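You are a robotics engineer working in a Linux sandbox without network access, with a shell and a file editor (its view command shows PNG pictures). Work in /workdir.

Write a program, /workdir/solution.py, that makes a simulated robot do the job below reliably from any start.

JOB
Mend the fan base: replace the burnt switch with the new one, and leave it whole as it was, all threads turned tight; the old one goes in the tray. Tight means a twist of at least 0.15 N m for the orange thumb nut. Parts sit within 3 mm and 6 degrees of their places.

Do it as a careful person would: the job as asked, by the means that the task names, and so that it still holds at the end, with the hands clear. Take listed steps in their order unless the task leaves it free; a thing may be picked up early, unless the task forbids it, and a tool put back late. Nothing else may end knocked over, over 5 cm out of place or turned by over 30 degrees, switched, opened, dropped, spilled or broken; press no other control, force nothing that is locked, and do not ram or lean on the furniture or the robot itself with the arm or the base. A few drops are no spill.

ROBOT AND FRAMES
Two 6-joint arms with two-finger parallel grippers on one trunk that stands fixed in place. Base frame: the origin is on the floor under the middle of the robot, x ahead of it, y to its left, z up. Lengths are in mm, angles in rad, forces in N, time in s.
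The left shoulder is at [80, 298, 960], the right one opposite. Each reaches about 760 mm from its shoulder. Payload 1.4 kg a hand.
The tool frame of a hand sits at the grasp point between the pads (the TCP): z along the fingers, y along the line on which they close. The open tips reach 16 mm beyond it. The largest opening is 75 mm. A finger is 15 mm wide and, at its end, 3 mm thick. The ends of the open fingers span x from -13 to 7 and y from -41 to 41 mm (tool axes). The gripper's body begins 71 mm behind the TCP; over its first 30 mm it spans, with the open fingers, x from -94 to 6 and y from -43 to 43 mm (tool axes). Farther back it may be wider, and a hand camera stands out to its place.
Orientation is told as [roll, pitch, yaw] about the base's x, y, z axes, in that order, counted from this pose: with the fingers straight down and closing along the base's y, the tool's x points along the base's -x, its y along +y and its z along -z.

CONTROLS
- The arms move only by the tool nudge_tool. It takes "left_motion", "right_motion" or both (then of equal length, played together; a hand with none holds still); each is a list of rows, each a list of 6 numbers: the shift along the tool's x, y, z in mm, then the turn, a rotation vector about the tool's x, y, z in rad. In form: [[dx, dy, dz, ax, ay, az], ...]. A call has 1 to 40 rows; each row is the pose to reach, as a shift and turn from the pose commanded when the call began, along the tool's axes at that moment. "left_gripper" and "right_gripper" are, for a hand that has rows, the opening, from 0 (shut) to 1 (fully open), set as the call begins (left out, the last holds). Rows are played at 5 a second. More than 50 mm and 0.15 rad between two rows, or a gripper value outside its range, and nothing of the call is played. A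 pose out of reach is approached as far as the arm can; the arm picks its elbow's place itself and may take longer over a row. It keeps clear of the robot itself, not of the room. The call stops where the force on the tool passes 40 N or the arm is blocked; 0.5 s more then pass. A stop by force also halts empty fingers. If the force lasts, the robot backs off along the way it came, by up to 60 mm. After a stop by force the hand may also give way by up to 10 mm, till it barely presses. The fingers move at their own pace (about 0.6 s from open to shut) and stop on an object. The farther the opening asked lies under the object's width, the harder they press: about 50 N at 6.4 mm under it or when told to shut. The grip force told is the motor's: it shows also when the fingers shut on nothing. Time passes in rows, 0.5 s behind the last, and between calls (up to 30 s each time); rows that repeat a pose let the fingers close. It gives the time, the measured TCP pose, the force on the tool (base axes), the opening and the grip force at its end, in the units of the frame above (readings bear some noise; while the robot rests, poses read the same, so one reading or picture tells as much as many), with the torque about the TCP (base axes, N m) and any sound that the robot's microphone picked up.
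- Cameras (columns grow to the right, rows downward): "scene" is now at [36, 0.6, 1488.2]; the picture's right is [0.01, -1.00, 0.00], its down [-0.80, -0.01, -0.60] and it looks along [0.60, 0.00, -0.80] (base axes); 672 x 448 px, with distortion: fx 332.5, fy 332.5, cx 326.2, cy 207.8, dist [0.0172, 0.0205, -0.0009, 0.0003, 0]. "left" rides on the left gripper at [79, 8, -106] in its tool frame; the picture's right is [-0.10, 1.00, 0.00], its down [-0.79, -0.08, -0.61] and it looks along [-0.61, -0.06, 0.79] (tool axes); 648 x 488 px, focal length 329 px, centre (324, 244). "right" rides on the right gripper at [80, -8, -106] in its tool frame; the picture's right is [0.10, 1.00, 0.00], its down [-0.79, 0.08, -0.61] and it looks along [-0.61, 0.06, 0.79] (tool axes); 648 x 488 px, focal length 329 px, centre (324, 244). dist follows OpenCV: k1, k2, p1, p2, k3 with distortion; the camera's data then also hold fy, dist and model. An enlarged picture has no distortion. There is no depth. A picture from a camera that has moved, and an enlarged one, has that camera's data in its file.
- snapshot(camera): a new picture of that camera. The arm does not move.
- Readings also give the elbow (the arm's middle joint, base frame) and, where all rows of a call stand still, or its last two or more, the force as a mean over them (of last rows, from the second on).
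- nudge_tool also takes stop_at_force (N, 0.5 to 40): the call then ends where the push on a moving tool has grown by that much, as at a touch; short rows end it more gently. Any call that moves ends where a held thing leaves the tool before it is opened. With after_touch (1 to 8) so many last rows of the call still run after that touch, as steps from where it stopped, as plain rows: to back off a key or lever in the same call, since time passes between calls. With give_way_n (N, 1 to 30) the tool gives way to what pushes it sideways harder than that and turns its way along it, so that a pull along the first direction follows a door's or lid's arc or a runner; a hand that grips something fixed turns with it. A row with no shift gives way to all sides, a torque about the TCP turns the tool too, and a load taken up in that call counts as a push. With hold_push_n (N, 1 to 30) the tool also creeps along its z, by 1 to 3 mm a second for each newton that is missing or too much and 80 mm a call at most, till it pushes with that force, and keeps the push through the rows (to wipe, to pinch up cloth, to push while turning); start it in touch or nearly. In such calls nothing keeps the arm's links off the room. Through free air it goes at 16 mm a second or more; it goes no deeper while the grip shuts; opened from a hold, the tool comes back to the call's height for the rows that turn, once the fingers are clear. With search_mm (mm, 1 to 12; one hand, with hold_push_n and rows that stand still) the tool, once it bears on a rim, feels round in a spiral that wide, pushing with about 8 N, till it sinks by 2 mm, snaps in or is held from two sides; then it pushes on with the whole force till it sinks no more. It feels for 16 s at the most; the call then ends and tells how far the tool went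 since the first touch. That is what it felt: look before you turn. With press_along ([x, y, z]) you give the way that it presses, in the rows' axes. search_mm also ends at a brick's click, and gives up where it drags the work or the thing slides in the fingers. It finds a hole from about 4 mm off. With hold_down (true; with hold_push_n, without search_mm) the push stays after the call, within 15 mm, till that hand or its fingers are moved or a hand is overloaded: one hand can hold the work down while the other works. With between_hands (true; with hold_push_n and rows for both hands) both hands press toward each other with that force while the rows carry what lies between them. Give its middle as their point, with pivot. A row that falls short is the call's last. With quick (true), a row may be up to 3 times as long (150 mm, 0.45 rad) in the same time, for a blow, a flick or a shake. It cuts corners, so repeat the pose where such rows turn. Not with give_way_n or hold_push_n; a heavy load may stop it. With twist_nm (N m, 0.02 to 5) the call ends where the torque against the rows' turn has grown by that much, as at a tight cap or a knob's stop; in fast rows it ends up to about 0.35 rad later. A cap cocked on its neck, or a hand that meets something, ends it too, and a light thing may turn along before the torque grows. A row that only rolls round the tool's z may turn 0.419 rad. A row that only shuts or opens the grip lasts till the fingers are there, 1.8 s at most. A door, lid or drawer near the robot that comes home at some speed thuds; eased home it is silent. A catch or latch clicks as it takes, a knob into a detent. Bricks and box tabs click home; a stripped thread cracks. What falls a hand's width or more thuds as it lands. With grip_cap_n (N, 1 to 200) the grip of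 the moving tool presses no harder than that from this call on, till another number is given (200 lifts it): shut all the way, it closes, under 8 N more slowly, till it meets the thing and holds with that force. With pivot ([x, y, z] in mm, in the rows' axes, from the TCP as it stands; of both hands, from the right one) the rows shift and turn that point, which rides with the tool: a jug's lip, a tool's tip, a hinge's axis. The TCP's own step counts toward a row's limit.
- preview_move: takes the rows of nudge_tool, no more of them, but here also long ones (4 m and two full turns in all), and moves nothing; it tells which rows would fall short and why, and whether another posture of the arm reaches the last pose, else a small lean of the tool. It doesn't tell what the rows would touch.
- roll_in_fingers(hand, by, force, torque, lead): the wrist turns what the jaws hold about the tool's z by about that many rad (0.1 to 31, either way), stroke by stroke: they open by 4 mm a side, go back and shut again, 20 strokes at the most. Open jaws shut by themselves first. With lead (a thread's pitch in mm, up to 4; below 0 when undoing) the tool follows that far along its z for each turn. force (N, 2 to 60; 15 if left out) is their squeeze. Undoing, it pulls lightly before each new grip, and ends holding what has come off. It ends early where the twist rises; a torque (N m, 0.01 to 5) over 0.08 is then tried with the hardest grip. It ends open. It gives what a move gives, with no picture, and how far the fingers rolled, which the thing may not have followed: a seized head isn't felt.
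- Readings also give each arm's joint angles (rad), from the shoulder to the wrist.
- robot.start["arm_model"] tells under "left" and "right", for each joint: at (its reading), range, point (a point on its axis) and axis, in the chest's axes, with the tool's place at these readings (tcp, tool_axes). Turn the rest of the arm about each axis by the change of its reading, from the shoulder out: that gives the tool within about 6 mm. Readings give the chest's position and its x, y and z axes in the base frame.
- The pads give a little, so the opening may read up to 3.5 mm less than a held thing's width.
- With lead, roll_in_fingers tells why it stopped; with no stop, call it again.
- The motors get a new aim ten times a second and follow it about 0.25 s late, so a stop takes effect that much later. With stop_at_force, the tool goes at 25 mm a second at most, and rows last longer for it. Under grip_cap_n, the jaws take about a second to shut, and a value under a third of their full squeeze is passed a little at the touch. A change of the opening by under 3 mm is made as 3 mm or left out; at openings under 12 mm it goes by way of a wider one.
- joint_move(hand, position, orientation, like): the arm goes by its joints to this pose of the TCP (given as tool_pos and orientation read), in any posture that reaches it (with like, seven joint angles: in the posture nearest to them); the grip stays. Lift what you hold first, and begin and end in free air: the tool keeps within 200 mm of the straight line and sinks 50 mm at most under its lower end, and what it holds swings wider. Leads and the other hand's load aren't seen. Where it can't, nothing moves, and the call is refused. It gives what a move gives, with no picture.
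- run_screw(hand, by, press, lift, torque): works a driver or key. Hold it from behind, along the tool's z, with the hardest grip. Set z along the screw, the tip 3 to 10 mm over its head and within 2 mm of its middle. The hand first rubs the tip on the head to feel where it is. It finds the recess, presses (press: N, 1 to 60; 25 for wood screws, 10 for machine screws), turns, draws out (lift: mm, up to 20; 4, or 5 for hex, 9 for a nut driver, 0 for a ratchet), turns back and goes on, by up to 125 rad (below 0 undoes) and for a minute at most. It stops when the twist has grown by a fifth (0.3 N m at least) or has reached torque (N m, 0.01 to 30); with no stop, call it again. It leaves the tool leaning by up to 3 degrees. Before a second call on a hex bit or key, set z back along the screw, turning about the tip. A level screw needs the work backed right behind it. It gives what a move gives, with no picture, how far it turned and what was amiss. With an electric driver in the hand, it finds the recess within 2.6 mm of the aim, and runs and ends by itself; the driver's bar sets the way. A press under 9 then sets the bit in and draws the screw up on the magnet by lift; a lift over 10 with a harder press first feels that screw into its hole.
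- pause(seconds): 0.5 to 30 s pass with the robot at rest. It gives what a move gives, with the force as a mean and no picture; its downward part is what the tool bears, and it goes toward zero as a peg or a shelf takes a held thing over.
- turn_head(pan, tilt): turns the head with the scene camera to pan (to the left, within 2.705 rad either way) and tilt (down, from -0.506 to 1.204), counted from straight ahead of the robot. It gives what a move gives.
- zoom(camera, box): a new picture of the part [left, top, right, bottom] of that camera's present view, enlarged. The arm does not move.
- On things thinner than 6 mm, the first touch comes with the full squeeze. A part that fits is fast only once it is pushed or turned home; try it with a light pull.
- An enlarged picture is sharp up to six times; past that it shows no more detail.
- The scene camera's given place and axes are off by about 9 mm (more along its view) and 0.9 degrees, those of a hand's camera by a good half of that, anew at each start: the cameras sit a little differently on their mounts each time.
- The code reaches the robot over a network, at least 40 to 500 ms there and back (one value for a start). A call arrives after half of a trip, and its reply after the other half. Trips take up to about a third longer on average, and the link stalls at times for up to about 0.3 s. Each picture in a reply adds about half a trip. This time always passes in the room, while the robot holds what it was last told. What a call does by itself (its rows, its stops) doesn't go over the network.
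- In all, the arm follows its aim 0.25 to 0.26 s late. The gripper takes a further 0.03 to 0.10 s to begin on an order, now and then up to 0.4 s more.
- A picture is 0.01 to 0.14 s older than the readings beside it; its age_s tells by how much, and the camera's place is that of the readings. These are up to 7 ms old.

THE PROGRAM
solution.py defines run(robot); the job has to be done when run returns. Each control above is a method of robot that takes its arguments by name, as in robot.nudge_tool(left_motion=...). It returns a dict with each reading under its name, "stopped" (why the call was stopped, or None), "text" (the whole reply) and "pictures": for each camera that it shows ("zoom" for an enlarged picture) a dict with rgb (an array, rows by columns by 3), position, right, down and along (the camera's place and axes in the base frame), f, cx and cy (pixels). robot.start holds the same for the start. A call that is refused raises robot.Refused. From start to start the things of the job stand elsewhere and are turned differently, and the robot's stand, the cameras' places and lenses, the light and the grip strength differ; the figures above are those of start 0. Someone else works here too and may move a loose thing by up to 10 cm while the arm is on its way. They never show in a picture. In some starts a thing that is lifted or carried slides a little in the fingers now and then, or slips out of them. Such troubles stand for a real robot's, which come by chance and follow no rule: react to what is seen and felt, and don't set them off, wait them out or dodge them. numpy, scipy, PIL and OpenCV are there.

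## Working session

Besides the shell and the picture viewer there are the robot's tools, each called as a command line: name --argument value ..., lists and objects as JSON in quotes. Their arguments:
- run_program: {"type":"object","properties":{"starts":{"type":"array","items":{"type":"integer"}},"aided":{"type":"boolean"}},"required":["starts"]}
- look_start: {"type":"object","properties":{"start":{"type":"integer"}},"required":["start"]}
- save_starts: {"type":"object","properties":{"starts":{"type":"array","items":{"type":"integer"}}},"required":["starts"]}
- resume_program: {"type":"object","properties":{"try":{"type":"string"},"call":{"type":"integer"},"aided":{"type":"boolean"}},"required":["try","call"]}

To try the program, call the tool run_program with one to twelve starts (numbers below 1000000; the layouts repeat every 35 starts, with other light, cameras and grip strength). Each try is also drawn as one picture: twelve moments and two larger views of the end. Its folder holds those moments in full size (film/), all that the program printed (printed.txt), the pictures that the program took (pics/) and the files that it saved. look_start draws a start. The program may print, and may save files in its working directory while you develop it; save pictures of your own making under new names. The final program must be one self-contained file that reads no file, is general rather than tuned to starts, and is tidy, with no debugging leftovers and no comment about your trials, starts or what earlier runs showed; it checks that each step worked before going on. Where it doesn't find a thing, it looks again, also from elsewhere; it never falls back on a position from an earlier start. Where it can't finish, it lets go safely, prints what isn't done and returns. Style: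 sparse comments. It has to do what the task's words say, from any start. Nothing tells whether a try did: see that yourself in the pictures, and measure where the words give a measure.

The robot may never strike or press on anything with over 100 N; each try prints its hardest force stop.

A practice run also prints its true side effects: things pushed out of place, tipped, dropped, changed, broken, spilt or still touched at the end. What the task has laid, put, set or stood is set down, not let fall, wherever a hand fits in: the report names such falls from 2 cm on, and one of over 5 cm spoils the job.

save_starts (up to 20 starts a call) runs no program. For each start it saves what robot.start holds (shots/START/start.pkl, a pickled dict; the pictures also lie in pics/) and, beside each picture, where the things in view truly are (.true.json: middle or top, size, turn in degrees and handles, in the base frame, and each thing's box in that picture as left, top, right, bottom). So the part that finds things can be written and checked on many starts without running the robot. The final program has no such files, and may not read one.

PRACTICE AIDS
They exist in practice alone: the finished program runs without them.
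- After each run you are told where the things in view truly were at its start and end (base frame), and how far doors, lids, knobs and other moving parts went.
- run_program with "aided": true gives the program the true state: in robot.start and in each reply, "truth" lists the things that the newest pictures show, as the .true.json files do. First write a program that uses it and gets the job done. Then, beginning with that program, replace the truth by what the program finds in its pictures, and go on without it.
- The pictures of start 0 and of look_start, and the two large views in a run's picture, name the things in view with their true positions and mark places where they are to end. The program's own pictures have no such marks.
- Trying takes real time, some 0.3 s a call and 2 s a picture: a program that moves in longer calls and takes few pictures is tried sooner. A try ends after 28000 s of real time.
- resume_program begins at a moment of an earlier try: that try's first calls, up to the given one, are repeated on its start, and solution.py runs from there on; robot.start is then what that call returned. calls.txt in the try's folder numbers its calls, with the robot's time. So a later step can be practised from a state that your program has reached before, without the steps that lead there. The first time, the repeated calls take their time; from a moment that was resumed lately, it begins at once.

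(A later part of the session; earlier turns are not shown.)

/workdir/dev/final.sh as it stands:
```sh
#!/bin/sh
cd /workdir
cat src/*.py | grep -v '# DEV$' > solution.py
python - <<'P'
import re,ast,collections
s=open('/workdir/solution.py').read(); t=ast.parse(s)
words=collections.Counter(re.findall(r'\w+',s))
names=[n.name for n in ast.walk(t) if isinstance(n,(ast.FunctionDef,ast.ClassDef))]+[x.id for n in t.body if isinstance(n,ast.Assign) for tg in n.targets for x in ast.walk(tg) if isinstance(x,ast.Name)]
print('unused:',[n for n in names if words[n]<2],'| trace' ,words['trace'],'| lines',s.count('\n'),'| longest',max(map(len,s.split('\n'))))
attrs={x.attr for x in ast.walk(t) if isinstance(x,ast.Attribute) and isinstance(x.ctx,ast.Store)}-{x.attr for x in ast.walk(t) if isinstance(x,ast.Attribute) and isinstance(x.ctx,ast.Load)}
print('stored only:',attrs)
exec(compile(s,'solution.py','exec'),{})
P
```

```bash
cd /workdir && sh dev/final.sh && wc -l solution.py && head -60 solution.py
```

```text
unused: ['run'] | trace 0 | lines 2506 | longest 146
stored only: set()
2506 solution.py
"""Replaces the burnt switch of the fan base. Lengths in mm, angles in rad, poses as 4 x 4 matrices."""
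import contextlib
import copy
import itertools
import re

import cv2
import numpy as np
from scipy import ndimage
from scipy.spatial import ConvexHull
from scipy.spatial.transform import Rotation

UP = np.array([0., 0., 1.])
DEG = np.pi / 180


class Trouble(Exception):
    """A step did not work."""


# ---------------------------------------------------------------- geometry

def rot(v):
    return cv2.Rodrigues(np.array(v, float))[0]


def rotvec(R):
    return Rotation.from_matrix(R).as_rotvec()


def rz(a):
    c, s = np.cos(a), np.sin(a)
    return np.array([[c, -s, 0], [s, c, 0], [0, 0, 1.]])


def ry(a):
    c, s = np.cos(a), np.sin(a)
    return np.array([[c, 0, s], [0, 1., 0], [-s, 0, c]])


def rx(a):
    c, s = np.cos(a), np.sin(a)
    return np.array([[1., 0, 0], [0, c, -s], [0, s, c]])


def pose(R=None, p=(0, 0, 0)):
    T = np.eye(4)
    if R is not None:
        T[:3, :3] = R
    T[:3, 3] = p
    return T


def shift(x=0., y=0., z=0.):
    return pose(None, (x, y, z))


def twist(x):
    return pose(rot(x[3:]), x[:3])
```

```bash
cd /workdir && cp solution.py /tmp/solution_final_049.py && cat src/j_job.py
```

```text
# ---------------------------------------------------------------- the job

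TIGHT = 0.42  # as read; the joints' friction makes up about 0.1 N m of it
LIGHT_GRIP, HARD_GRIP = 25, 45


class Repair(Hands):
    """Takes the base apart, swaps the switches and puts it together again."""

    def insist(self, step, *things, tries=12):
        """Repeats a step until it reports that it is done."""
        troubles = []
        for _ in range(3 * tries):
            try:
                if step(*things):
                    return
            except (Trouble, ValueError, self.room.robot.Refused) as trouble:
                troubles.append(trouble)
                trace('trouble', trouble)  # DEV
                self.recover()
                if len(troubles) == tries:
                    break
        raise Trouble(troubles[-1] if troubles else 'it did not come right')

    def carry(self, part, goal_for):
        """Gets a part into a hand, and gives the place to leave it at if that is its goal; else leaves it on the way."""
        plan = Plan(self.room, part, goal_for(self.room, part))
        if part.arm is None:
            grip = plan.grip()
            if grip is None:
                part.lost = not part.seated
                if part.seated or not part.small or np.isinf(plan.held.min()):
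                    raise Trouble(f'no hand can take the {part.name} to its place')
                self.drag(part, *plan.drag())
                return None
            if not self.take(part, *grip):
                return None
        target, last = plan.place()
        trace('place', part.name, target, last)  # DEV
        if last:
            return target
        self.put_down(part, target)
        part.stopovers += 1
        return None

    def find(self, part):
        if part.lost:
            self.search(part)

    def set_aside(self, part):
        self.find(part)
        if part.arm is None and self.room.lying(part, part.pose) is not None and self.room.out_of_the_way(part):
            part.reserved = []
            return True
        target = self.carry(part, parking)
        if target is not None:
            self.put_down(part, target)
        return False

    def discard(self, part):
        self.find(part)
        if not self.room.in_tray(part):
            target = self.carry(part, tray_floor)
            if target is not None:
                self.put_down(part, target, in_tray=True)
        return self.room.in_tray(part)

    # ------------------------------------------------------------ seating

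    def align(self, part, home, height, near):
        """Brings a held part to that height over its seat."""
        arm = part.arm
        for k in range(3):
            arm.aim = raised(home, height) @ inv(part.in_hand)
            arm.settle(arm.aim, 0.75 * near)
            self.observe(part)
            arm.aim = raised(home, height) @ inv(part.in_hand)
            miss = arm.miss(arm.aim)
            if np.linalg.norm(miss[:2]) < near and abs(miss[2]) < 3 and np.linalg.norm(miss[3:]) < (1 + near / 2) * DEG:
                return

    def lower(self, part, home, aside):
        """Lowers a part through the narrow places over its seat; gives whether it got through."""
        arm, nut, mouth = part.arm, part in self.room.nuts, part.mouths[-1]
        self.align(part, home @ shift(*aside), part.mouths[0] + 4, 1.2)
        arm.heard = ''
        arm.aim = arm.sink(arm.aim, part.mouths[0] + 18, 4 if nut else 5)
        for _ in part.mouths:
            if nut or (part is self.room.cover and (arm.pose @ part.in_hand - home)[2, 3] > mouth / 2):
                arm.feel_in()
                self.measure(part)
        off = untwist(inv(home) @ arm.pose @ part.in_hand)
        trace('enter', part.name, arm.pose @ part.in_hand, off[2])  # DEV
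        # A cover that has only one hole over its stud lies askew.
        askew = part is self.room.cover and np.linalg.norm(off[3:]) > 2.6 * DEG
        return off[2] < (mouth if nut else mouth / 2) and np.linalg.norm(off[:2]) < 7 and not askew

    def enter(self, part, home):
        """Brings a held part into its seat. One that does not go in is set down, to be gripped anew."""
        arm = part.arm
        self.travel(arm, raised(home, part.lift) @ inv(part.in_hand))
        self.observe(part)
        for aside in [(0, 0), (0, 0), (1.5, 0), (-1.5, 0), (0, 1.5), (0, -1.5)]:
            if self.lower(part, home, aside):
                return
            arm.follow([raised(arm.pose, part.mouths[0] - part.mouths[-1] + 9)], rest=1, step=4)
        arm.follow([raised(home, part.lift) @ inv(part.in_hand)], rest=1, step=5)
        arm.shunned.append(arm.aim)
        self.set_aside(part)
        raise Trouble(f'the {part.name} does not go into its seat')

    def put_back(self, part):
        self.find(part)
        home = self.carry(part, in_seat)
        if home is None:
            return False
        arm = part.arm
        self.enter(part, home)
        if 'snap' not in arm.heard:
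            arm.sink(arm.aim, 26, part.push)
        fast, arm.heard = part is not self.room.new or 'snap' in arm.heard, ''
        self.let_go(part)
        return self.check_seat(arm, part, home) and fast

    def check_seat(self, arm, part, expected):
        part.pose = expected
        self.confirm(arm, part, 2)
        trace('seat', part.name, part.seated, part.turns)  # DEV
        return part.seated

    # ------------------------------------------------------------ thumb nuts

    def at_nut(self, nut, tools, more=0.):
        return raised(tools, PITCH * np.clip(nut.turns, 0, THREAD) + more)

    def come_to(self, nut, arm, stroke):
        """Brings the open hand down round a nut on its stud."""
        self.use(arm)
        self.travel(arm, raised(stroke[-1], 24), nut.opening(nut.widths[0]))
        self.orient(arm)
        arm.follow(raised(stroke[::-1], 24), rest=1, turn=0.15)
        if not self.orient(arm):
            raise Trouble('the base is not to be seen')
        arm.aim = self.at_nut(nut, stroke[0])
        arm.settle(arm.aim, 1.2, 18)
        # Should the turning be broken off, the nut has to be looked at anew.
        nut.lost = True

    def turn(self, nut, arm, stroke, force, **stop):
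        """Grips a nut and turns it; gives the part of the stroke that was made before the twist rose."""
        if arm.follow(self.at_nut(nut, stroke), 0, wait=1, turn=0.15, grip_cap_n=force, **stop):
            stroke = stroke[:np.clip(np.argmin([gap(T, arm.pose)[1] for T in stroke]) + 1, 2, len(stroke) - 1)]
        nut.turns += sweep(stroke)
        self.check_grip(arm, nut, nut.widths[0])
        return stroke

    def swing_back(self, nut, arm, stroke):
        begin = self.at_nut(nut, stroke[0])
        arm.follow([*self.at_nut(nut, stroke[::-1], 3), begin], nut.opening(nut.widths[0]), wait=1, turn=0.15)
        miss = np.linalg.norm(arm.miss(begin)[:3])
        if miss > 10:
            raise Trouble(f'the fingers caught on something by the {nut.name}')
        arm.steer(begin, [0.6, 0.6, 0.6, 0, 0, 0])
        if miss > 2.5:
            arm.settle(begin, 1.5)

    def lift_off(self, nut, arm, stroke):
        """Pulls lightly at the nut at the end of a stroke, and keeps it if it comes off."""
        held = self.between_pads(arm, nut, arm.pose @ inv(stroke[-1]) @ turned(nut.home, 2 * np.pi * sweep(stroke)))
        if not arm.pull(7):
            return False
        self.hold(arm, nut, held, nut.widths[0])
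        arm.shut(nut.squeeze)
        arm.follow([raised(stroke[-1], nut.lift)], rest=1, step=8)
        self.measure(nut)
        return True

    def undo(self, nut):
        arm, stroke = stroke_for(self.room, nut)
        self.come_to(nut, arm, stroke)
        while nut.turns < 2 * THREAD:
            self.turn(nut, arm, stroke, LIGHT_GRIP if nut.turns > 0.6 else HARD_GRIP)
            if nut.turns > THREAD - 0.3 and self.lift_off(nut, arm, stroke):
                return
            self.swing_back(nut, arm, stroke)
        raise Trouble(f'the {nut.name} does not come off')

    def take_off(self, nut):
        self.find(nut)
        if nut.seated:
            self.undo(nut)
        return self.set_aside(nut)

    def start_thread(self, nut):
        """Sets a nut on its stud and gives it a first turn under a light push."""
        home = self.carry(nut, on_stud)
        if home is None:
            return
        arm = nut.arm
        self.enter(nut, home)
        pressed = arm.sink(raised(arm.pose, 2), 14, nut.push)
        stroke = about(nut, np.arange(22) * -8 * DEG)
        costs = ease(arm, self.room.terrain(), stroke @ home @ inv(nut.in_hand), nut.opening(nut.width), 18)
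        stroke = stroke[:max(7, np.r_[costs > 4, True].argmax())] @ pressed
        arm.follow(stroke, turn=0.15)
        trace('started', arm.pose @ nut.in_hand)  # DEV
        self.let_go(nut)
        if self.check_seat(arm, nut, raised(nut.home, THREAD * PITCH)):
            nut.turns = THREAD + sweep(stroke)

    def tighten(self, nut, arm, stroke):
        """Turns on slowly with a hard grip; gives whether the nut got tight."""
        arm.shut(HARD_GRIP)
        self.check_grip(arm, nut, nut.widths[0])
        stroke = about(nut, np.arange(min(20, int(-sweep(stroke) * 120))) * -3 * DEG) @ stroke[0]
        for k, T in enumerate(stroke[1:], 2):
            arm.follow([self.at_nut(nut, T)])
            if arm.torque[2] > TIGHT:
                arm.follow([self.at_nut(nut, stroke[k - 2])], nut.opening(nut.widths[0]), wait=1)
                return True
        nut.turns += sweep(stroke)
        self.swing_back(nut, arm, stroke)
        return False

    def put_on(self, nut):
        self.find(nut)
        if not nut.seated:
            self.start_thread(nut)
            return False
        arm, stroke = stroke_for(self.room, nut)
        stroke, proof = stroke[::-1], nut.turns - 1
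        self.come_to(nut, arm, stroke)
        while nut.turns > -2.5:
            made = self.turn(nut, arm, stroke, LIGHT_GRIP, twist_nm=0.15)
            if nut.turns < proof:
                proof = -np.inf
                if self.lift_off(nut, arm, made):
                    raise Trouble(f'the {nut.name} has not caught its thread')
            self.swing_back(nut, arm, made)
            if len(made) < len(stroke) and self.tighten(nut, arm, stroke):
                trace('tight', nut.turns)  # DEV
                all_turns_made = abs(nut.turns) < 0.7
                arm.follow([raised(arm.pose, 22)], rest=1, step=8)
                if self.check_seat(arm, nut, nut.home) and nut.turns < (4.5 if all_turns_made else 2.5):
                    return True
                if nut.seated:
                    self.undo(nut)
                raise Trouble(f'the {nut.name} binds before it is down')
        raise Trouble(f'the {nut.name} does not get tight')

    # ------------------------------------------------------------ all of it

    def get_ready(self):
        room = self.room
        for arm in room.arms:
            if arm.frame is None:
                arm.calibrate(View(room.robot.start['pictures'][arm.hand]))
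        for arm in sorted(room.arms, key=lambda arm: arm.pose[2, 3]):
            self.rest(arm)
        if not room.top.any():
            room.survey()
        self.search(room.new)
        for part in (room.cover, room.battery):
            goal = parking(room, part)
            plan = Plan(room, part, goal, room.parts)
            costs = (plan.costs(part.home[None], True) + plan.costs(goal.poses)).min((1, 2)) + goal.costs
            part.reserved = placed(part.shape.solids, goal.poses[costs.argmin()])
        return True

    def withdraw(self, set_down):
        """Sets down what a hand still holds, and takes the hands away."""
        for part in self.room.parts:
            if part.arm:
                set_down(part)
                return False
        for arm in self.room.arms:
            self.rest(arm)
        return True

    def steps(self):
        room = self.room
        return [('find the parts', self.get_ready),
                *[(f'take off the {nut.name}', self.take_off, nut) for nut in room.nuts],
                ('take off the cover', self.set_aside, room.cover),
                ('take out the battery', self.set_aside, room.battery),
                ('put the burnt switch in the tray', self.discard, room.burnt),
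                ('fit the new switch', self.put_back, room.new),
                ('put the battery back', self.put_back, room.battery),
                ('put the cover back', self.put_back, room.cover),
                *[(f'screw on the {nut.name}', self.put_on, nut) for nut in room.nuts]]


def run(robot):
    repair = Repair(Room(robot))
    steps = repair.steps()
    for k, (_, *step) in enumerate(steps):
        try:
            repair.insist(*step)
        except Trouble as trouble:
            print(f'Stopped: {trouble}. Not done: {"; ".join(left[0] for left in steps[k:])}.')
            break
    else:
        print('The switch is replaced and the base is whole again.')
    for set_down in (repair.set_aside, repair.let_down):
        with contextlib.suppress(Trouble):
            return repair.insist(repair.withdraw, set_down, tries=3)
    print('The hands are not clear.')
```

run_program --starts '[200,201,202,203,204,205,206,207,208,209,210,211]'

```text
start 200: the program ran to its end; ended at 1987 s after 1056 calls; force stops 0; side effects: none; picture: runs/049_start200/film.png
truly, at the start (base frame, mm): black base cover middle [530.0, 200.0, 838.0], turned -90.0 degrees; new switch middle [375.0, 158.0, 748.0], turned 130.0 degrees; orange thumb nut middle [474.0, 268.0, 828.0], turned -90.0 degrees; orange thumb nut middle [586.0, 132.0, 828.0], turned -90.0 degrees; scrap top [537.0, -77.0, 744.0], turned -46.0 degrees; switch block middle [420.0, -40.0, 745.0], turned -90.0 degrees; tray middle [537.0, -77.0, 754.0], turned -46.0 degrees
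truly, at the end (base frame, mm): black base cover middle [530.0, 201.0, 838.0], turned -90.0 degrees; orange thumb nut middle [474.0, 268.0, 828.0], turned 11.0 degrees; orange thumb nut middle [586.0, 132.0, 828.0], turned -120.0 degrees; burnt switch middle [538.0, -78.0, 755.0], turned -47.0 degrees; scrap top [538.0, -77.0, 744.0], turned -46.0 degrees; bulb housing middle [510.0, -648.0, 781.0], turned -65.0 degrees; bulb housing middle [510.0, -730.0, 781.0], turned -105.0 degrees; housing board middle [510.0, -730.0, 751.0], turned -90.0 degrees
The switch is replaced and the base is whole again.

start 201: the program ran to its end; ended at 1459 s after 832 calls; force stops 0; side effects: none; picture: runs/049_start201/film.png
truly, at the start (base frame, mm): black base cover middle [410.0, -127.0, 838.0], turned -135.0 degrees; new switch middle [242.0, -56.0, 748.0], turned -172.0 degrees; orange thumb nut middle [419.0, -40.0, 828.0], turned -135.0 degrees; orange thumb nut middle [402.0, -215.0, 828.0], turned -135.0 degrees; scrap top [262.0, -403.0, 744.0], turned -135.0 degrees; tray middle [262.0, -403.0, 754.0], turned -135.0 degrees; switch block middle [163.0, -219.0, 745.0], turned -135.0 degrees; leaflet middle [577.0, -375.0, 873.0], turned -141.0 degrees
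truly, at the end (base frame, mm): black base cover middle [411.0, -127.0, 838.0], turned -135.0 degrees; new switch middle [403.0, -134.0, 784.0], turned -135.0 degrees; orange thumb nut middle [419.0, -40.0, 828.0], turned -130.0 degrees; orange thumb nut middle [402.0, -215.0, 828.0], turned -149.0 degrees; burnt switch middle [264.0, -403.0, 755.0], turned -120.0 degrees; scrap top [262.0, -403.0, 744.0], turned -135.0 degrees; tray middle [262.0, -403.0, 754.0], turned -135.0 degrees; leaflet middle [577.0, -375.0, 873.0], turned -141.0 degrees; switch block middle [163.0, -219.0, 745.0], turned -135.0 degrees
The switch is replaced and the base is whole again.

start 202: the program ran to its end; ended at 1821 s after 917 calls; force stops 0; side effects: none; picture: runs/049_start202/film.png
truly, at the start (base frame, mm): black base cover middle [480.0, 250.0, 838.0], turned -90.0 degrees; new switch middle [413.0, -135.0, 748.0], turned -104.0 degrees; orange thumb nut middle [424.0, 318.0, 828.0], turned -90.0 degrees; orange thumb nut middle [536.0, 182.0, 828.0], turned -90.0 degrees; scrap top [570.0, -50.0, 744.0], turned -90.0 degrees; bulb housing middle [460.0, -598.0, 781.0], turned -65.0 degrees; tray middle [570.0, -50.0, 754.0], turned -90.0 degrees; switch block middle [370.0, 10.0, 745.0], turned -90.0 degrees; housing board middle [460.0, -680.0, 751.0], turned -90.0 degrees
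truly, at the end (base frame, mm): black base cover middle [480.0, 249.0, 838.0], turned -90.0 degrees; orange thumb nut middle [424.0, 318.0, 828.0], turned -107.0 degrees; orange thumb nut middle [536.0, 182.0, 828.0], turned -98.0 degrees; burnt switch middle [572.0, -51.0, 755.0], turned -30.0 degrees; scrap top [570.0, -50.0, 744.0], turned -90.0 degrees; bulb housing middle [460.0, -598.0, 781.0], turned -65.0 degrees; bulb housing middle [460.0, -680.0, 781.0], turned -105.0 degrees; housing board middle [460.0, -680.0, 751.0], turned -90.0 degrees; bulb housing middle [460.0, -762.0, 781.0], turned -50.0 degrees
The switch is replaced and the base is whole again.

start 203: the program ran to its end; ended at 1730 s after 801 calls; force stops 0; side effects: none; picture: runs/049_start203/film.png
truly, at the start (base frame, mm): black base cover middle [480.0, 200.0, 838.0], turned -90.0 degrees; new switch middle [430.0, 24.0, 748.0], turned -48.0 degrees; orange thumb nut middle [424.0, 268.0, 828.0], turned -90.0 degrees; orange thumb nut middle [536.0, 132.0, 828.0], turned -90.0 degrees; scrap top [537.0, -14.0, 744.0], turned -10.0 degrees; switch block middle [370.0, -40.0, 745.0], turned -90.0 degrees; tray middle [537.0, -14.0, 754.0], turned -10.0 degrees
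truly, at the end (base frame, mm): black base cover middle [479.0, 199.0, 838.0], turned -90.0 degrees; orange thumb nut middle [424.0, 268.0, 828.0], turned 28.0 degrees; orange thumb nut middle [536.0, 132.0, 828.0], turned -90.0 degrees; burnt switch middle [536.0, -15.0, 755.0], turned -10.0 degrees; scrap top [537.0, -14.0, 744.0], turned -10.0 degrees; bulb housing middle [460.0, -648.0, 781.0], turned -65.0 degrees; bulb housing middle [460.0, -730.0, 781.0], turned -105.0 degrees; housing board middle [460.0, -730.0, 751.0], turned -90.0 degrees; bulb housing middle [460.0, -812.0, 781.0], turned -50.0 degrees
The switch is replaced and the base is whole again.

start 204: the program ran to its end; ended at 1439 s after 794 calls; force stops 0; side effects: none; picture: runs/049_start204/film.png
truly, at the start (base frame, mm): black base cover middle [430.0, 100.0, 838.0], turned -90.0 degrees; new switch middle [520.0, -93.0, 748.0], turned -46.0 degrees; orange thumb nut middle [374.0, 168.0, 828.0], turned -90.0 degrees; orange thumb nut middle [486.0, 32.0, 828.0], turned -90.0 degrees; scrap top [520.0, -200.0, 744.0], turned -90.0 degrees; switch block middle [320.0, -140.0, 745.0], turned -90.0 degrees; bulb housing middle [410.0, -748.0, 781.0], turned -65.0 degrees; tray middle [520.0, -200.0, 754.0], turned -90.0 degrees
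truly, at the end (base frame, mm): black base cover middle [431.0, 99.0, 838.0], turned -90.0 degrees; orange thumb nut middle [374.0, 168.0, 828.0], turned 23.0 degrees; orange thumb nut middle [486.0, 32.0, 828.0], turned -31.0 degrees; burnt switch middle [523.0, -199.0, 755.0], turned -179.0 degrees; scrap top [520.0, -200.0, 744.0], turned -90.0 degrees; bulb housing middle [410.0, -748.0, 781.0], turned -65.0 degrees; bulb housing middle [410.0, -830.0, 781.0], turned -105.0 degrees
The switch is replaced and the base is whole again.

start 205: the program ran to its end; ended at 1768 s after 815 calls; force stops 0; side effects: none; picture: runs/049_start205/film.png
truly, at the start (base frame, mm): black base cover middle [430.0, 100.0, 838.0], turned -90.0 degrees; new switch middle [512.0, -92.0, 748.0], turned -77.0 degrees; orange thumb nut middle [374.0, 168.0, 828.0], turned -90.0 degrees; orange thumb nut middle [486.0, 32.0, 828.0], turned -90.0 degrees; scrap top [520.0, -200.0, 744.0], turned -90.0 degrees; switch block middle [320.0, -140.0, 745.0], turned -90.0 degrees; tray middle [520.0, -200.0, 754.0], turned -90.0 degrees
truly, at the end (base frame, mm): black base cover middle [431.0, 100.0, 838.0], turned -90.0 degrees; orange thumb nut middle [374.0, 168.0, 828.0], turned 43.0 degrees; orange thumb nut middle [486.0, 32.0, 828.0], turned -112.0 degrees; burnt switch middle [521.0, -199.0, 755.0], turned -180.0 degrees; scrap top [520.0, -200.0, 744.0], turned -90.0 degrees; bulb housing middle [410.0, -748.0, 781.0], turned -65.0 degrees
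The switch is replaced and the base is whole again.

start 206: the program ran to its end; ended at 1913 s after 929 calls; force stops 0; side effects: none; picture: runs/049_start206/film.png
truly, at the start (base frame, mm): black base cover middle [530.0, 150.0, 838.0], turned -90.0 degrees; new switch middle [383.0, 37.0, 748.0], turned -60.0 degrees; orange thumb nut middle [474.0, 218.0, 828.0], turned -90.0 degrees; orange thumb nut middle [586.0, 82.0, 828.0], turned -90.0 degrees; scrap top [535.0, -118.0, 744.0], turned -107.0 degrees; switch block middle [420.0, -90.0, 745.0], turned -90.0 degrees; tray middle [535.0, -118.0, 754.0], turned -107.0 degrees
truly, at the end (base frame, mm): black base cover middle [530.0, 149.0, 838.0], turned -90.0 degrees; orange thumb nut middle [474.0, 218.0, 828.0], turned -75.0 degrees; orange thumb nut middle [586.0, 82.0, 828.0], turned -128.0 degrees; burnt switch middle [534.0, -118.0, 755.0], turned -33.0 degrees; scrap top [535.0, -118.0, 744.0], turned -107.0 degrees; bulb housing middle [510.0, -698.0, 781.0], turned -65.0 degrees
The switch is replaced and the base is whole again.

start 207: the program ran to its end; ended at 1602 s after 967 calls; force stops 0; side effects: none; picture: runs/049_start207/film.png
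truly, at the start (base frame, mm): black base cover middle [530.0, 200.0, 838.0], turned -90.0 degrees; new switch middle [349.0, 164.0, 748.0], turned 152.0 degrees; orange thumb nut middle [474.0, 268.0, 828.0], turned -90.0 degrees; orange thumb nut middle [586.0, 132.0, 828.0], turned -90.0 degrees; scrap top [545.0, -2.0, 744.0], turned 98.0 degrees; switch block middle [420.0, -40.0, 745.0], turned -90.0 degrees; tray middle [545.0, -2.0, 754.0], turned 98.0 degrees
truly, at the end (base frame, mm): black base cover middle [531.0, 199.0, 838.0], turned -90.0 degrees; orange thumb nut middle [474.0, 268.0, 828.0], turned 77.0 degrees; orange thumb nut middle [586.0, 132.0, 828.0], turned -85.0 degrees; burnt switch middle [542.0, -3.0, 755.0], turned -8.0 degrees; scrap top [545.0, -2.0, 744.0], turned 98.0 degrees; bulb housing middle [510.0, -648.0, 781.0], turned -65.0 degrees; bulb housing middle [510.0, -730.0, 781.0], turned -105.0 degrees; housing board middle [510.0, -730.0, 751.0], turned -90.0 degrees
The switch is replaced and the base is whole again.

start 208: the program ran to its end; ended at 1895 s after 631 calls; force stops 0; side effects: none; picture: runs/049_start208/film.png
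truly, at the start (base frame, mm): black base cover middle [430.0, 150.0, 838.0], turned -90.0 degrees; new switch middle [260.0, -185.0, 748.0], turned 7.0 degrees; orange thumb nut middle [374.0, 218.0, 828.0], turned -90.0 degrees; orange thumb nut middle [486.0, 82.0, 828.0], turned -90.0 degrees; scrap top [410.0, -108.0, 744.0], turned 93.0 degrees; tray middle [410.0, -108.0, 754.0], turned 93.0 degrees; switch block middle [289.0, -124.0, 745.0], turned -90.0 degrees; leaflet middle [711.0, 199.0, 873.0], turned -80.0 degrees
truly, at the end (base frame, mm): battery carrier middle [430.0, 150.0, 807.0], turned -90.0 degrees; slim battery middle [430.0, 150.0, 829.0], turned -90.0 degrees; black base cover middle [420.0, 319.0, 807.0], turned -90.0 degrees; new switch middle [260.0, -185.0, 748.0], turned 7.0 degrees; orange thumb nut middle [329.0, 395.0, 748.0], turned -160.0 degrees; orange thumb nut middle [519.0, 356.0, 748.0], turned 59.0 degrees; scrap top [410.0, -108.0, 744.0], turned 93.0 degrees; bulb housing middle [410.0, -698.0, 781.0], turned -65.0 degrees; bulb housing middle [410.0, -780.0, 781.0], turned -105.0 degrees; housing board middle [410.0, -780.0, 751.0], turned -90.0 degrees
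Stopped: the cover is not to be found. Not done: take off the cover; take out the battery; put the burnt switch in the tray; fit the new switch; put the battery back; put the cover back; screw on the near thumb nut; screw on the far thumb nut.

start 209: the program ran to its end; ended at 1582 s after 918 calls; force stops 0; side effects: none; picture: runs/049_start209/film.png
truly, at the start (base frame, mm): black base cover middle [530.0, 200.0, 838.0], turned -90.0 degrees; new switch middle [379.0, 212.0, 748.0], turned 151.0 degrees; orange thumb nut middle [474.0, 268.0, 828.0], turned -90.0 degrees; orange thumb nut middle [586.0, 132.0, 828.0], turned -90.0 degrees; scrap top [595.0, -1.0, 744.0], turned -179.0 degrees; switch block middle [420.0, -40.0, 745.0], turned -90.0 degrees; bulb housing middle [510.0, -648.0, 781.0], turned -65.0 degrees; tray middle [595.0, -1.0, 754.0], turned -179.0 degrees
truly, at the end (base frame, mm): black base cover middle [531.0, 199.0, 838.0], turned -90.0 degrees; orange thumb nut middle [474.0, 268.0, 828.0], turned -159.0 degrees; orange thumb nut middle [586.0, 132.0, 828.0], turned -124.0 degrees; burnt switch middle [598.0, -4.0, 755.0], turned -14.0 degrees; scrap top [597.0, -2.0, 744.0], turned -179.0 degrees; bulb housing middle [510.0, -648.0, 781.0], turned -65.0 degrees; bulb housing middle [510.0, -730.0, 781.0], turned -105.0 degrees; housing board middle [510.0, -730.0, 751.0], turned -90.0 degrees
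The switch is replaced and the base is whole again.

start 210: the program ran to its end; ended at 2113 s after 1153 calls; force stops 0; side effects: none; picture: runs/049_start210/film.png
truly, at the start (base frame, mm): black base cover middle [530.0, 150.0, 838.0], turned -90.0 degrees; new switch middle [526.0, -195.0, 748.0], turned 176.0 degrees; orange thumb nut middle [474.0, 218.0, 828.0], turned -90.0 degrees; orange thumb nut middle [586.0, 82.0, 828.0], turned -90.0 degrees; scrap top [550.0, -104.0, 744.0], turned -175.0 degrees; switch block middle [420.0, -90.0, 745.0], turned -90.0 degrees; tray middle [550.0, -104.0, 754.0], turned -175.0 degrees
truly, at the end (base frame, mm): black base cover middle [531.0, 149.0, 838.0], turned -90.0 degrees; orange thumb nut middle [474.0, 218.0, 828.0], turned -160.0 degrees; orange thumb nut middle [586.0, 82.0, 828.0], turned -51.0 degrees; burnt switch middle [559.0, -112.0, 754.0], turned -40.0 degrees; scrap top [551.0, -105.0, 744.0], turned -175.0 degrees; bulb housing middle [510.0, -698.0, 781.0], turned -65.0 degrees; bulb housing middle [510.0, -780.0, 781.0], turned -105.0 degrees
The switch is replaced and the base is whole again.

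start 211: the program ran to its end; ended at 1947 s after 1059 calls; force stops 0; side effects: none; picture: runs/049_start211/film.png
truly, at the start (base frame, mm): black base cover middle [480.0, 150.0, 838.0], turned -90.0 degrees; new switch middle [337.0, 51.0, 748.0], turned 20.0 degrees; orange thumb nut middle [424.0, 218.0, 828.0], turned -90.0 degrees; orange thumb nut middle [536.0, 82.0, 828.0], turned -90.0 degrees; scrap top [478.0, -82.0, 744.0], turned 70.0 degrees; switch block middle [370.0, -90.0, 745.0], turned -90.0 degrees; tray middle [478.0, -82.0, 754.0], turned 70.0 degrees
truly, at the end (base frame, mm): black base cover middle [481.0, 149.0, 838.0], turned -90.0 degrees; orange thumb nut middle [424.0, 218.0, 828.0], turned -40.0 degrees; orange thumb nut middle [536.0, 82.0, 828.0], turned -72.0 degrees; burnt switch middle [478.0, -83.0, 755.0], turned -35.0 degrees; scrap top [478.0, -82.0, 744.0], turned 70.0 degrees; bulb housing middle [460.0, -698.0, 781.0], turned -65.0 degrees; bulb housing middle [460.0, -780.0, 781.0], turned -105.0 degrees; housing board middle [460.0, -780.0, 751.0], turned -90.0 degrees
The switch is replaced and the base is whole again.
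```

```bash
cd /workdir && ls runs/049_start208 && ls runs/049_start208/pics | wc -l && cat runs/049_start208/printed.txt && tail -n 700 runs/049_start208/calls.txt | cut -c1-140 | awk 'NR%12==0' | head -70
```

```text
calls.txt
film
film.png
pics
printed.txt
solution.py
462
Stopped: the cover is not to be found. Not done: take off the cover; take out the battery; put the burnt switch in the tray; fit the new switch; put the battery back; put the cover back; screw on the near thumb nut; screw on the far thumb nut.
12 29.6 s snapshot
24 61.1 s nudge_tool
36 86.5 s nudge_tool
48 144.6 s nudge_tool
60 219.3 s nudge_tool
72 250.4 s snapshot
84 262.9 s nudge_tool
96 284.9 s nudge_tool
108 307.0 s nudge_tool
120 385.6 s nudge_tool
132 447.5 s nudge_tool
144 465.1 s nudge_tool
156 483.2 s snapshot
168 494.5 s nudge_tool
180 507.2 s nudge_tool
192 527.8 s turn_head
204 557.9 s snapshot
216 601.9 s nudge_tool
228 640.2 s snapshot
240 668.3 s zoom
252 707.2 s nudge_tool
264 745.7 s snapshot
276 796.4 s snapshot
288 820.0 s zoom
300 843.8 s snapshot
312 862.0 s zoom
324 897.5 s snapshot
336 939.2 s nudge_tool
348 982.9 s snapshot
360 1010.8 s nudge_tool
372 1045.9 s nudge_tool
384 1090.0 s nudge_tool
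396 1132.7 s nudge_tool
408 1157.6 s snapshot
420 1191.9 s snapshot
432 1237.7 s snapshot
444 1282.1 s snapshot
456 1314.1 s snapshot
468 1348.8 s snapshot
480 1405.0 s nudge_tool
492 1433.4 s snapshot
504 1465.8 s snapshot
516 1502.1 s snapshot
528 1557.9 s nudge_tool
540 1586.0 s snapshot
552 1619.2 s snapshot
564 1655.4 s snapshot
576 1711.3 s nudge_tool
588 1746.4 s zoom
600 1785.0 s snapshot
612 1828.3 s nudge_tool
624 1881.2 s nudge_tool
```

View /workdir/runs/049_start208/film.png

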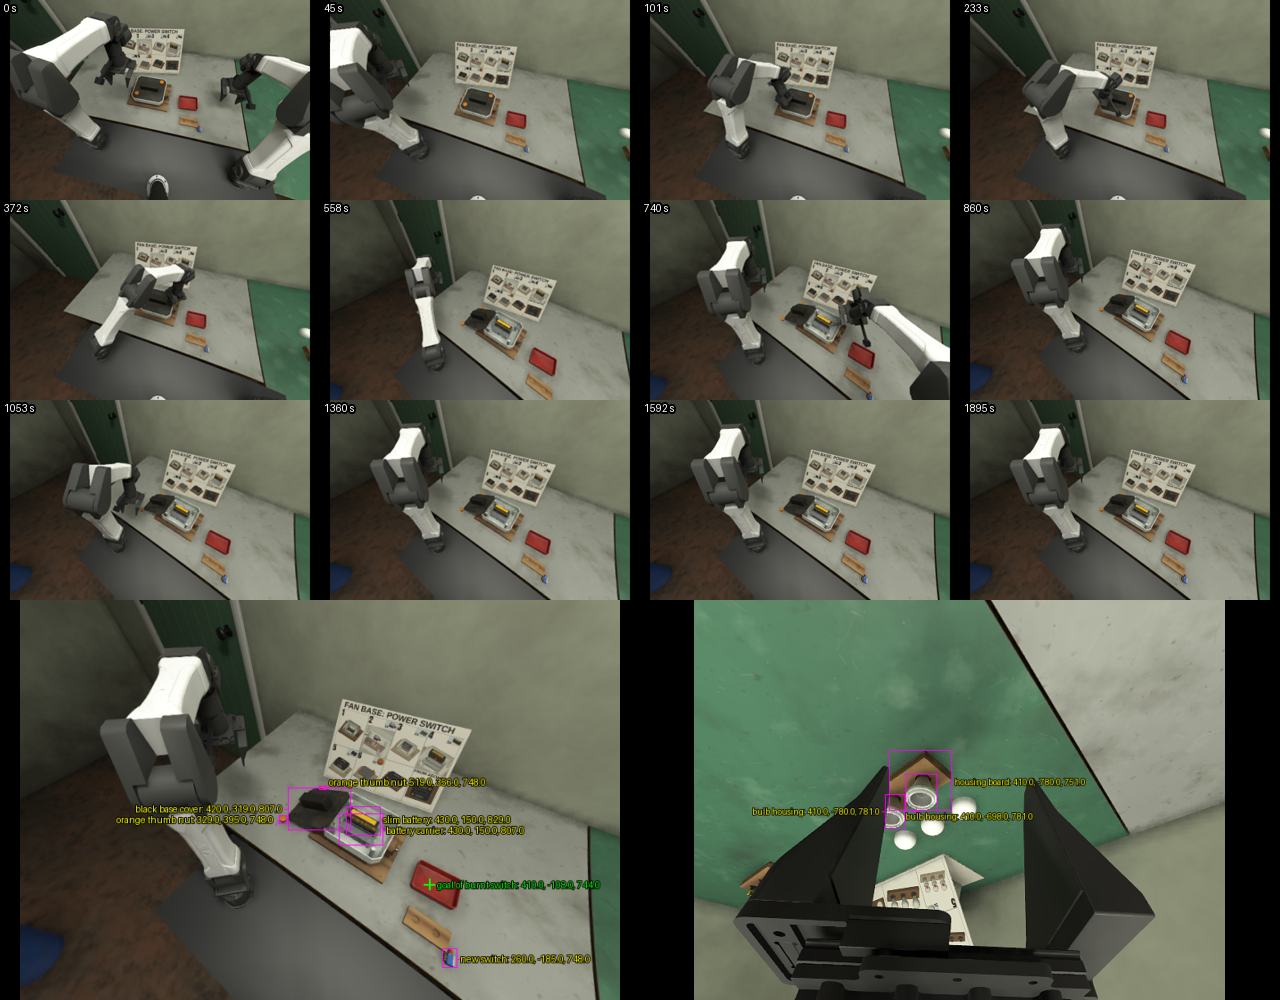

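```bash
cd /workdir && sed -n 170,215p runs/049_start208/calls.txt | cut -c1-200; ls runs/049_start208/pics | sed -n 1,200p | grep png | tr '\n' ' '
```

```text
170 496.6 s nudge_tool
171 497.5 s nudge_tool
172 498.4 s nudge_tool
173 499.4 s nudge_tool
174 500.3 s nudge_tool
175 501.3 s nudge_tool
176 503.5 s nudge_tool
177 504.4 s nudge_tool
178 505.4 s nudge_tool
179 506.3 s nudge_tool
180 507.2 s nudge_tool
181 509.4 s nudge_tool
182 509.6 s zoom
183 513.2 s nudge_tool
184 514.2 s joint_move
185 515.3 s nudge_tool
186 516.7 s nudge_tool
187 517.6 s nudge_tool
188 518.5 s nudge_tool
189 520.1 s nudge_tool
190 520.3 s snapshot
191 526.3 s nudge_tool
192 527.8 s turn_head
193 528.0 s snapshot
194 529.5 s zoom
195 531.5 s zoom
196 533.7 s zoom
197 540.4 s nudge_tool
198 540.6 s snapshot
199 548.7 s nudge_tool
200 548.9 s snapshot
201 552.7 s nudge_tool
202 553.0 s snapshot
203 557.6 s nudge_tool
204 557.9 s snapshot
205 565.2 s nudge_tool
206 565.5 s snapshot
207 569.7 s nudge_tool
208 569.9 s snapshot
209 576.0 s nudge_tool
210 576.2 s snapshot
211 583.1 s nudge_tool
212 583.4 s snapshot
213 587.7 s nudge_tool
214 587.9 s snapshot
215 593.7 s nudge_tool
000_left.png 000_right.png 000_scene.png 004_scene.png 006_scene.png 007_zoom.png 008_scene.png 010_scene.png 011_zoom.png 014_right.png 017_right.png 018_zoom.png 023_left.png 026_left.png 034_left.png 037_left.png 094_zoom.png 097_left.png 098_zoom.png 110_left.png 111_zoom.png 114_left.png 122_left.png 124_left.png 171_zoom.png 173_left.png 174_zoom.png 189_left.png 190_zoom.png 192_left.png 197_left.png 219_zoom.png 227_left.png 231_scene.png 232_zoom.png 233_zoom.png 234_zoom.png 236_left.png 238_left.png 240_left.png 243_left.png 245_left.png 247_left.png 249_left.png 251_left.png 254_left.png 257_right.png 259_right.png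 263_left.png 265_left.png 267_left.png 269_left.png 271_left.png 277_left.png 280_scene.png 281_zoom.png 282_zoom.png 283_zoom.png 285_left.png 287_left.png 289_left.png 291_left.png 294_left.png 296_left.png 298_left.png 300_left.png 302_left.png 306_right.png 308_right.png 311_left.png 313_left.png 315_left.png 318_left.png 321_right.png 327_right.png 330_scene.png 332_left.png 333_zoom.png 334_left.png 340_left.png 343_scene.png 345_left.png 346_zoom.png 347_left.png 353_left.png 356_scene.png 357_zoom.png 358_zoom.png 359_zoom.png 361_left.png 363_left.png 365_left.png 367_left.png 369_left.png 371_left.png 374_left.png 376_left.png 378_left.png 381_right.png 383_right.png 
```

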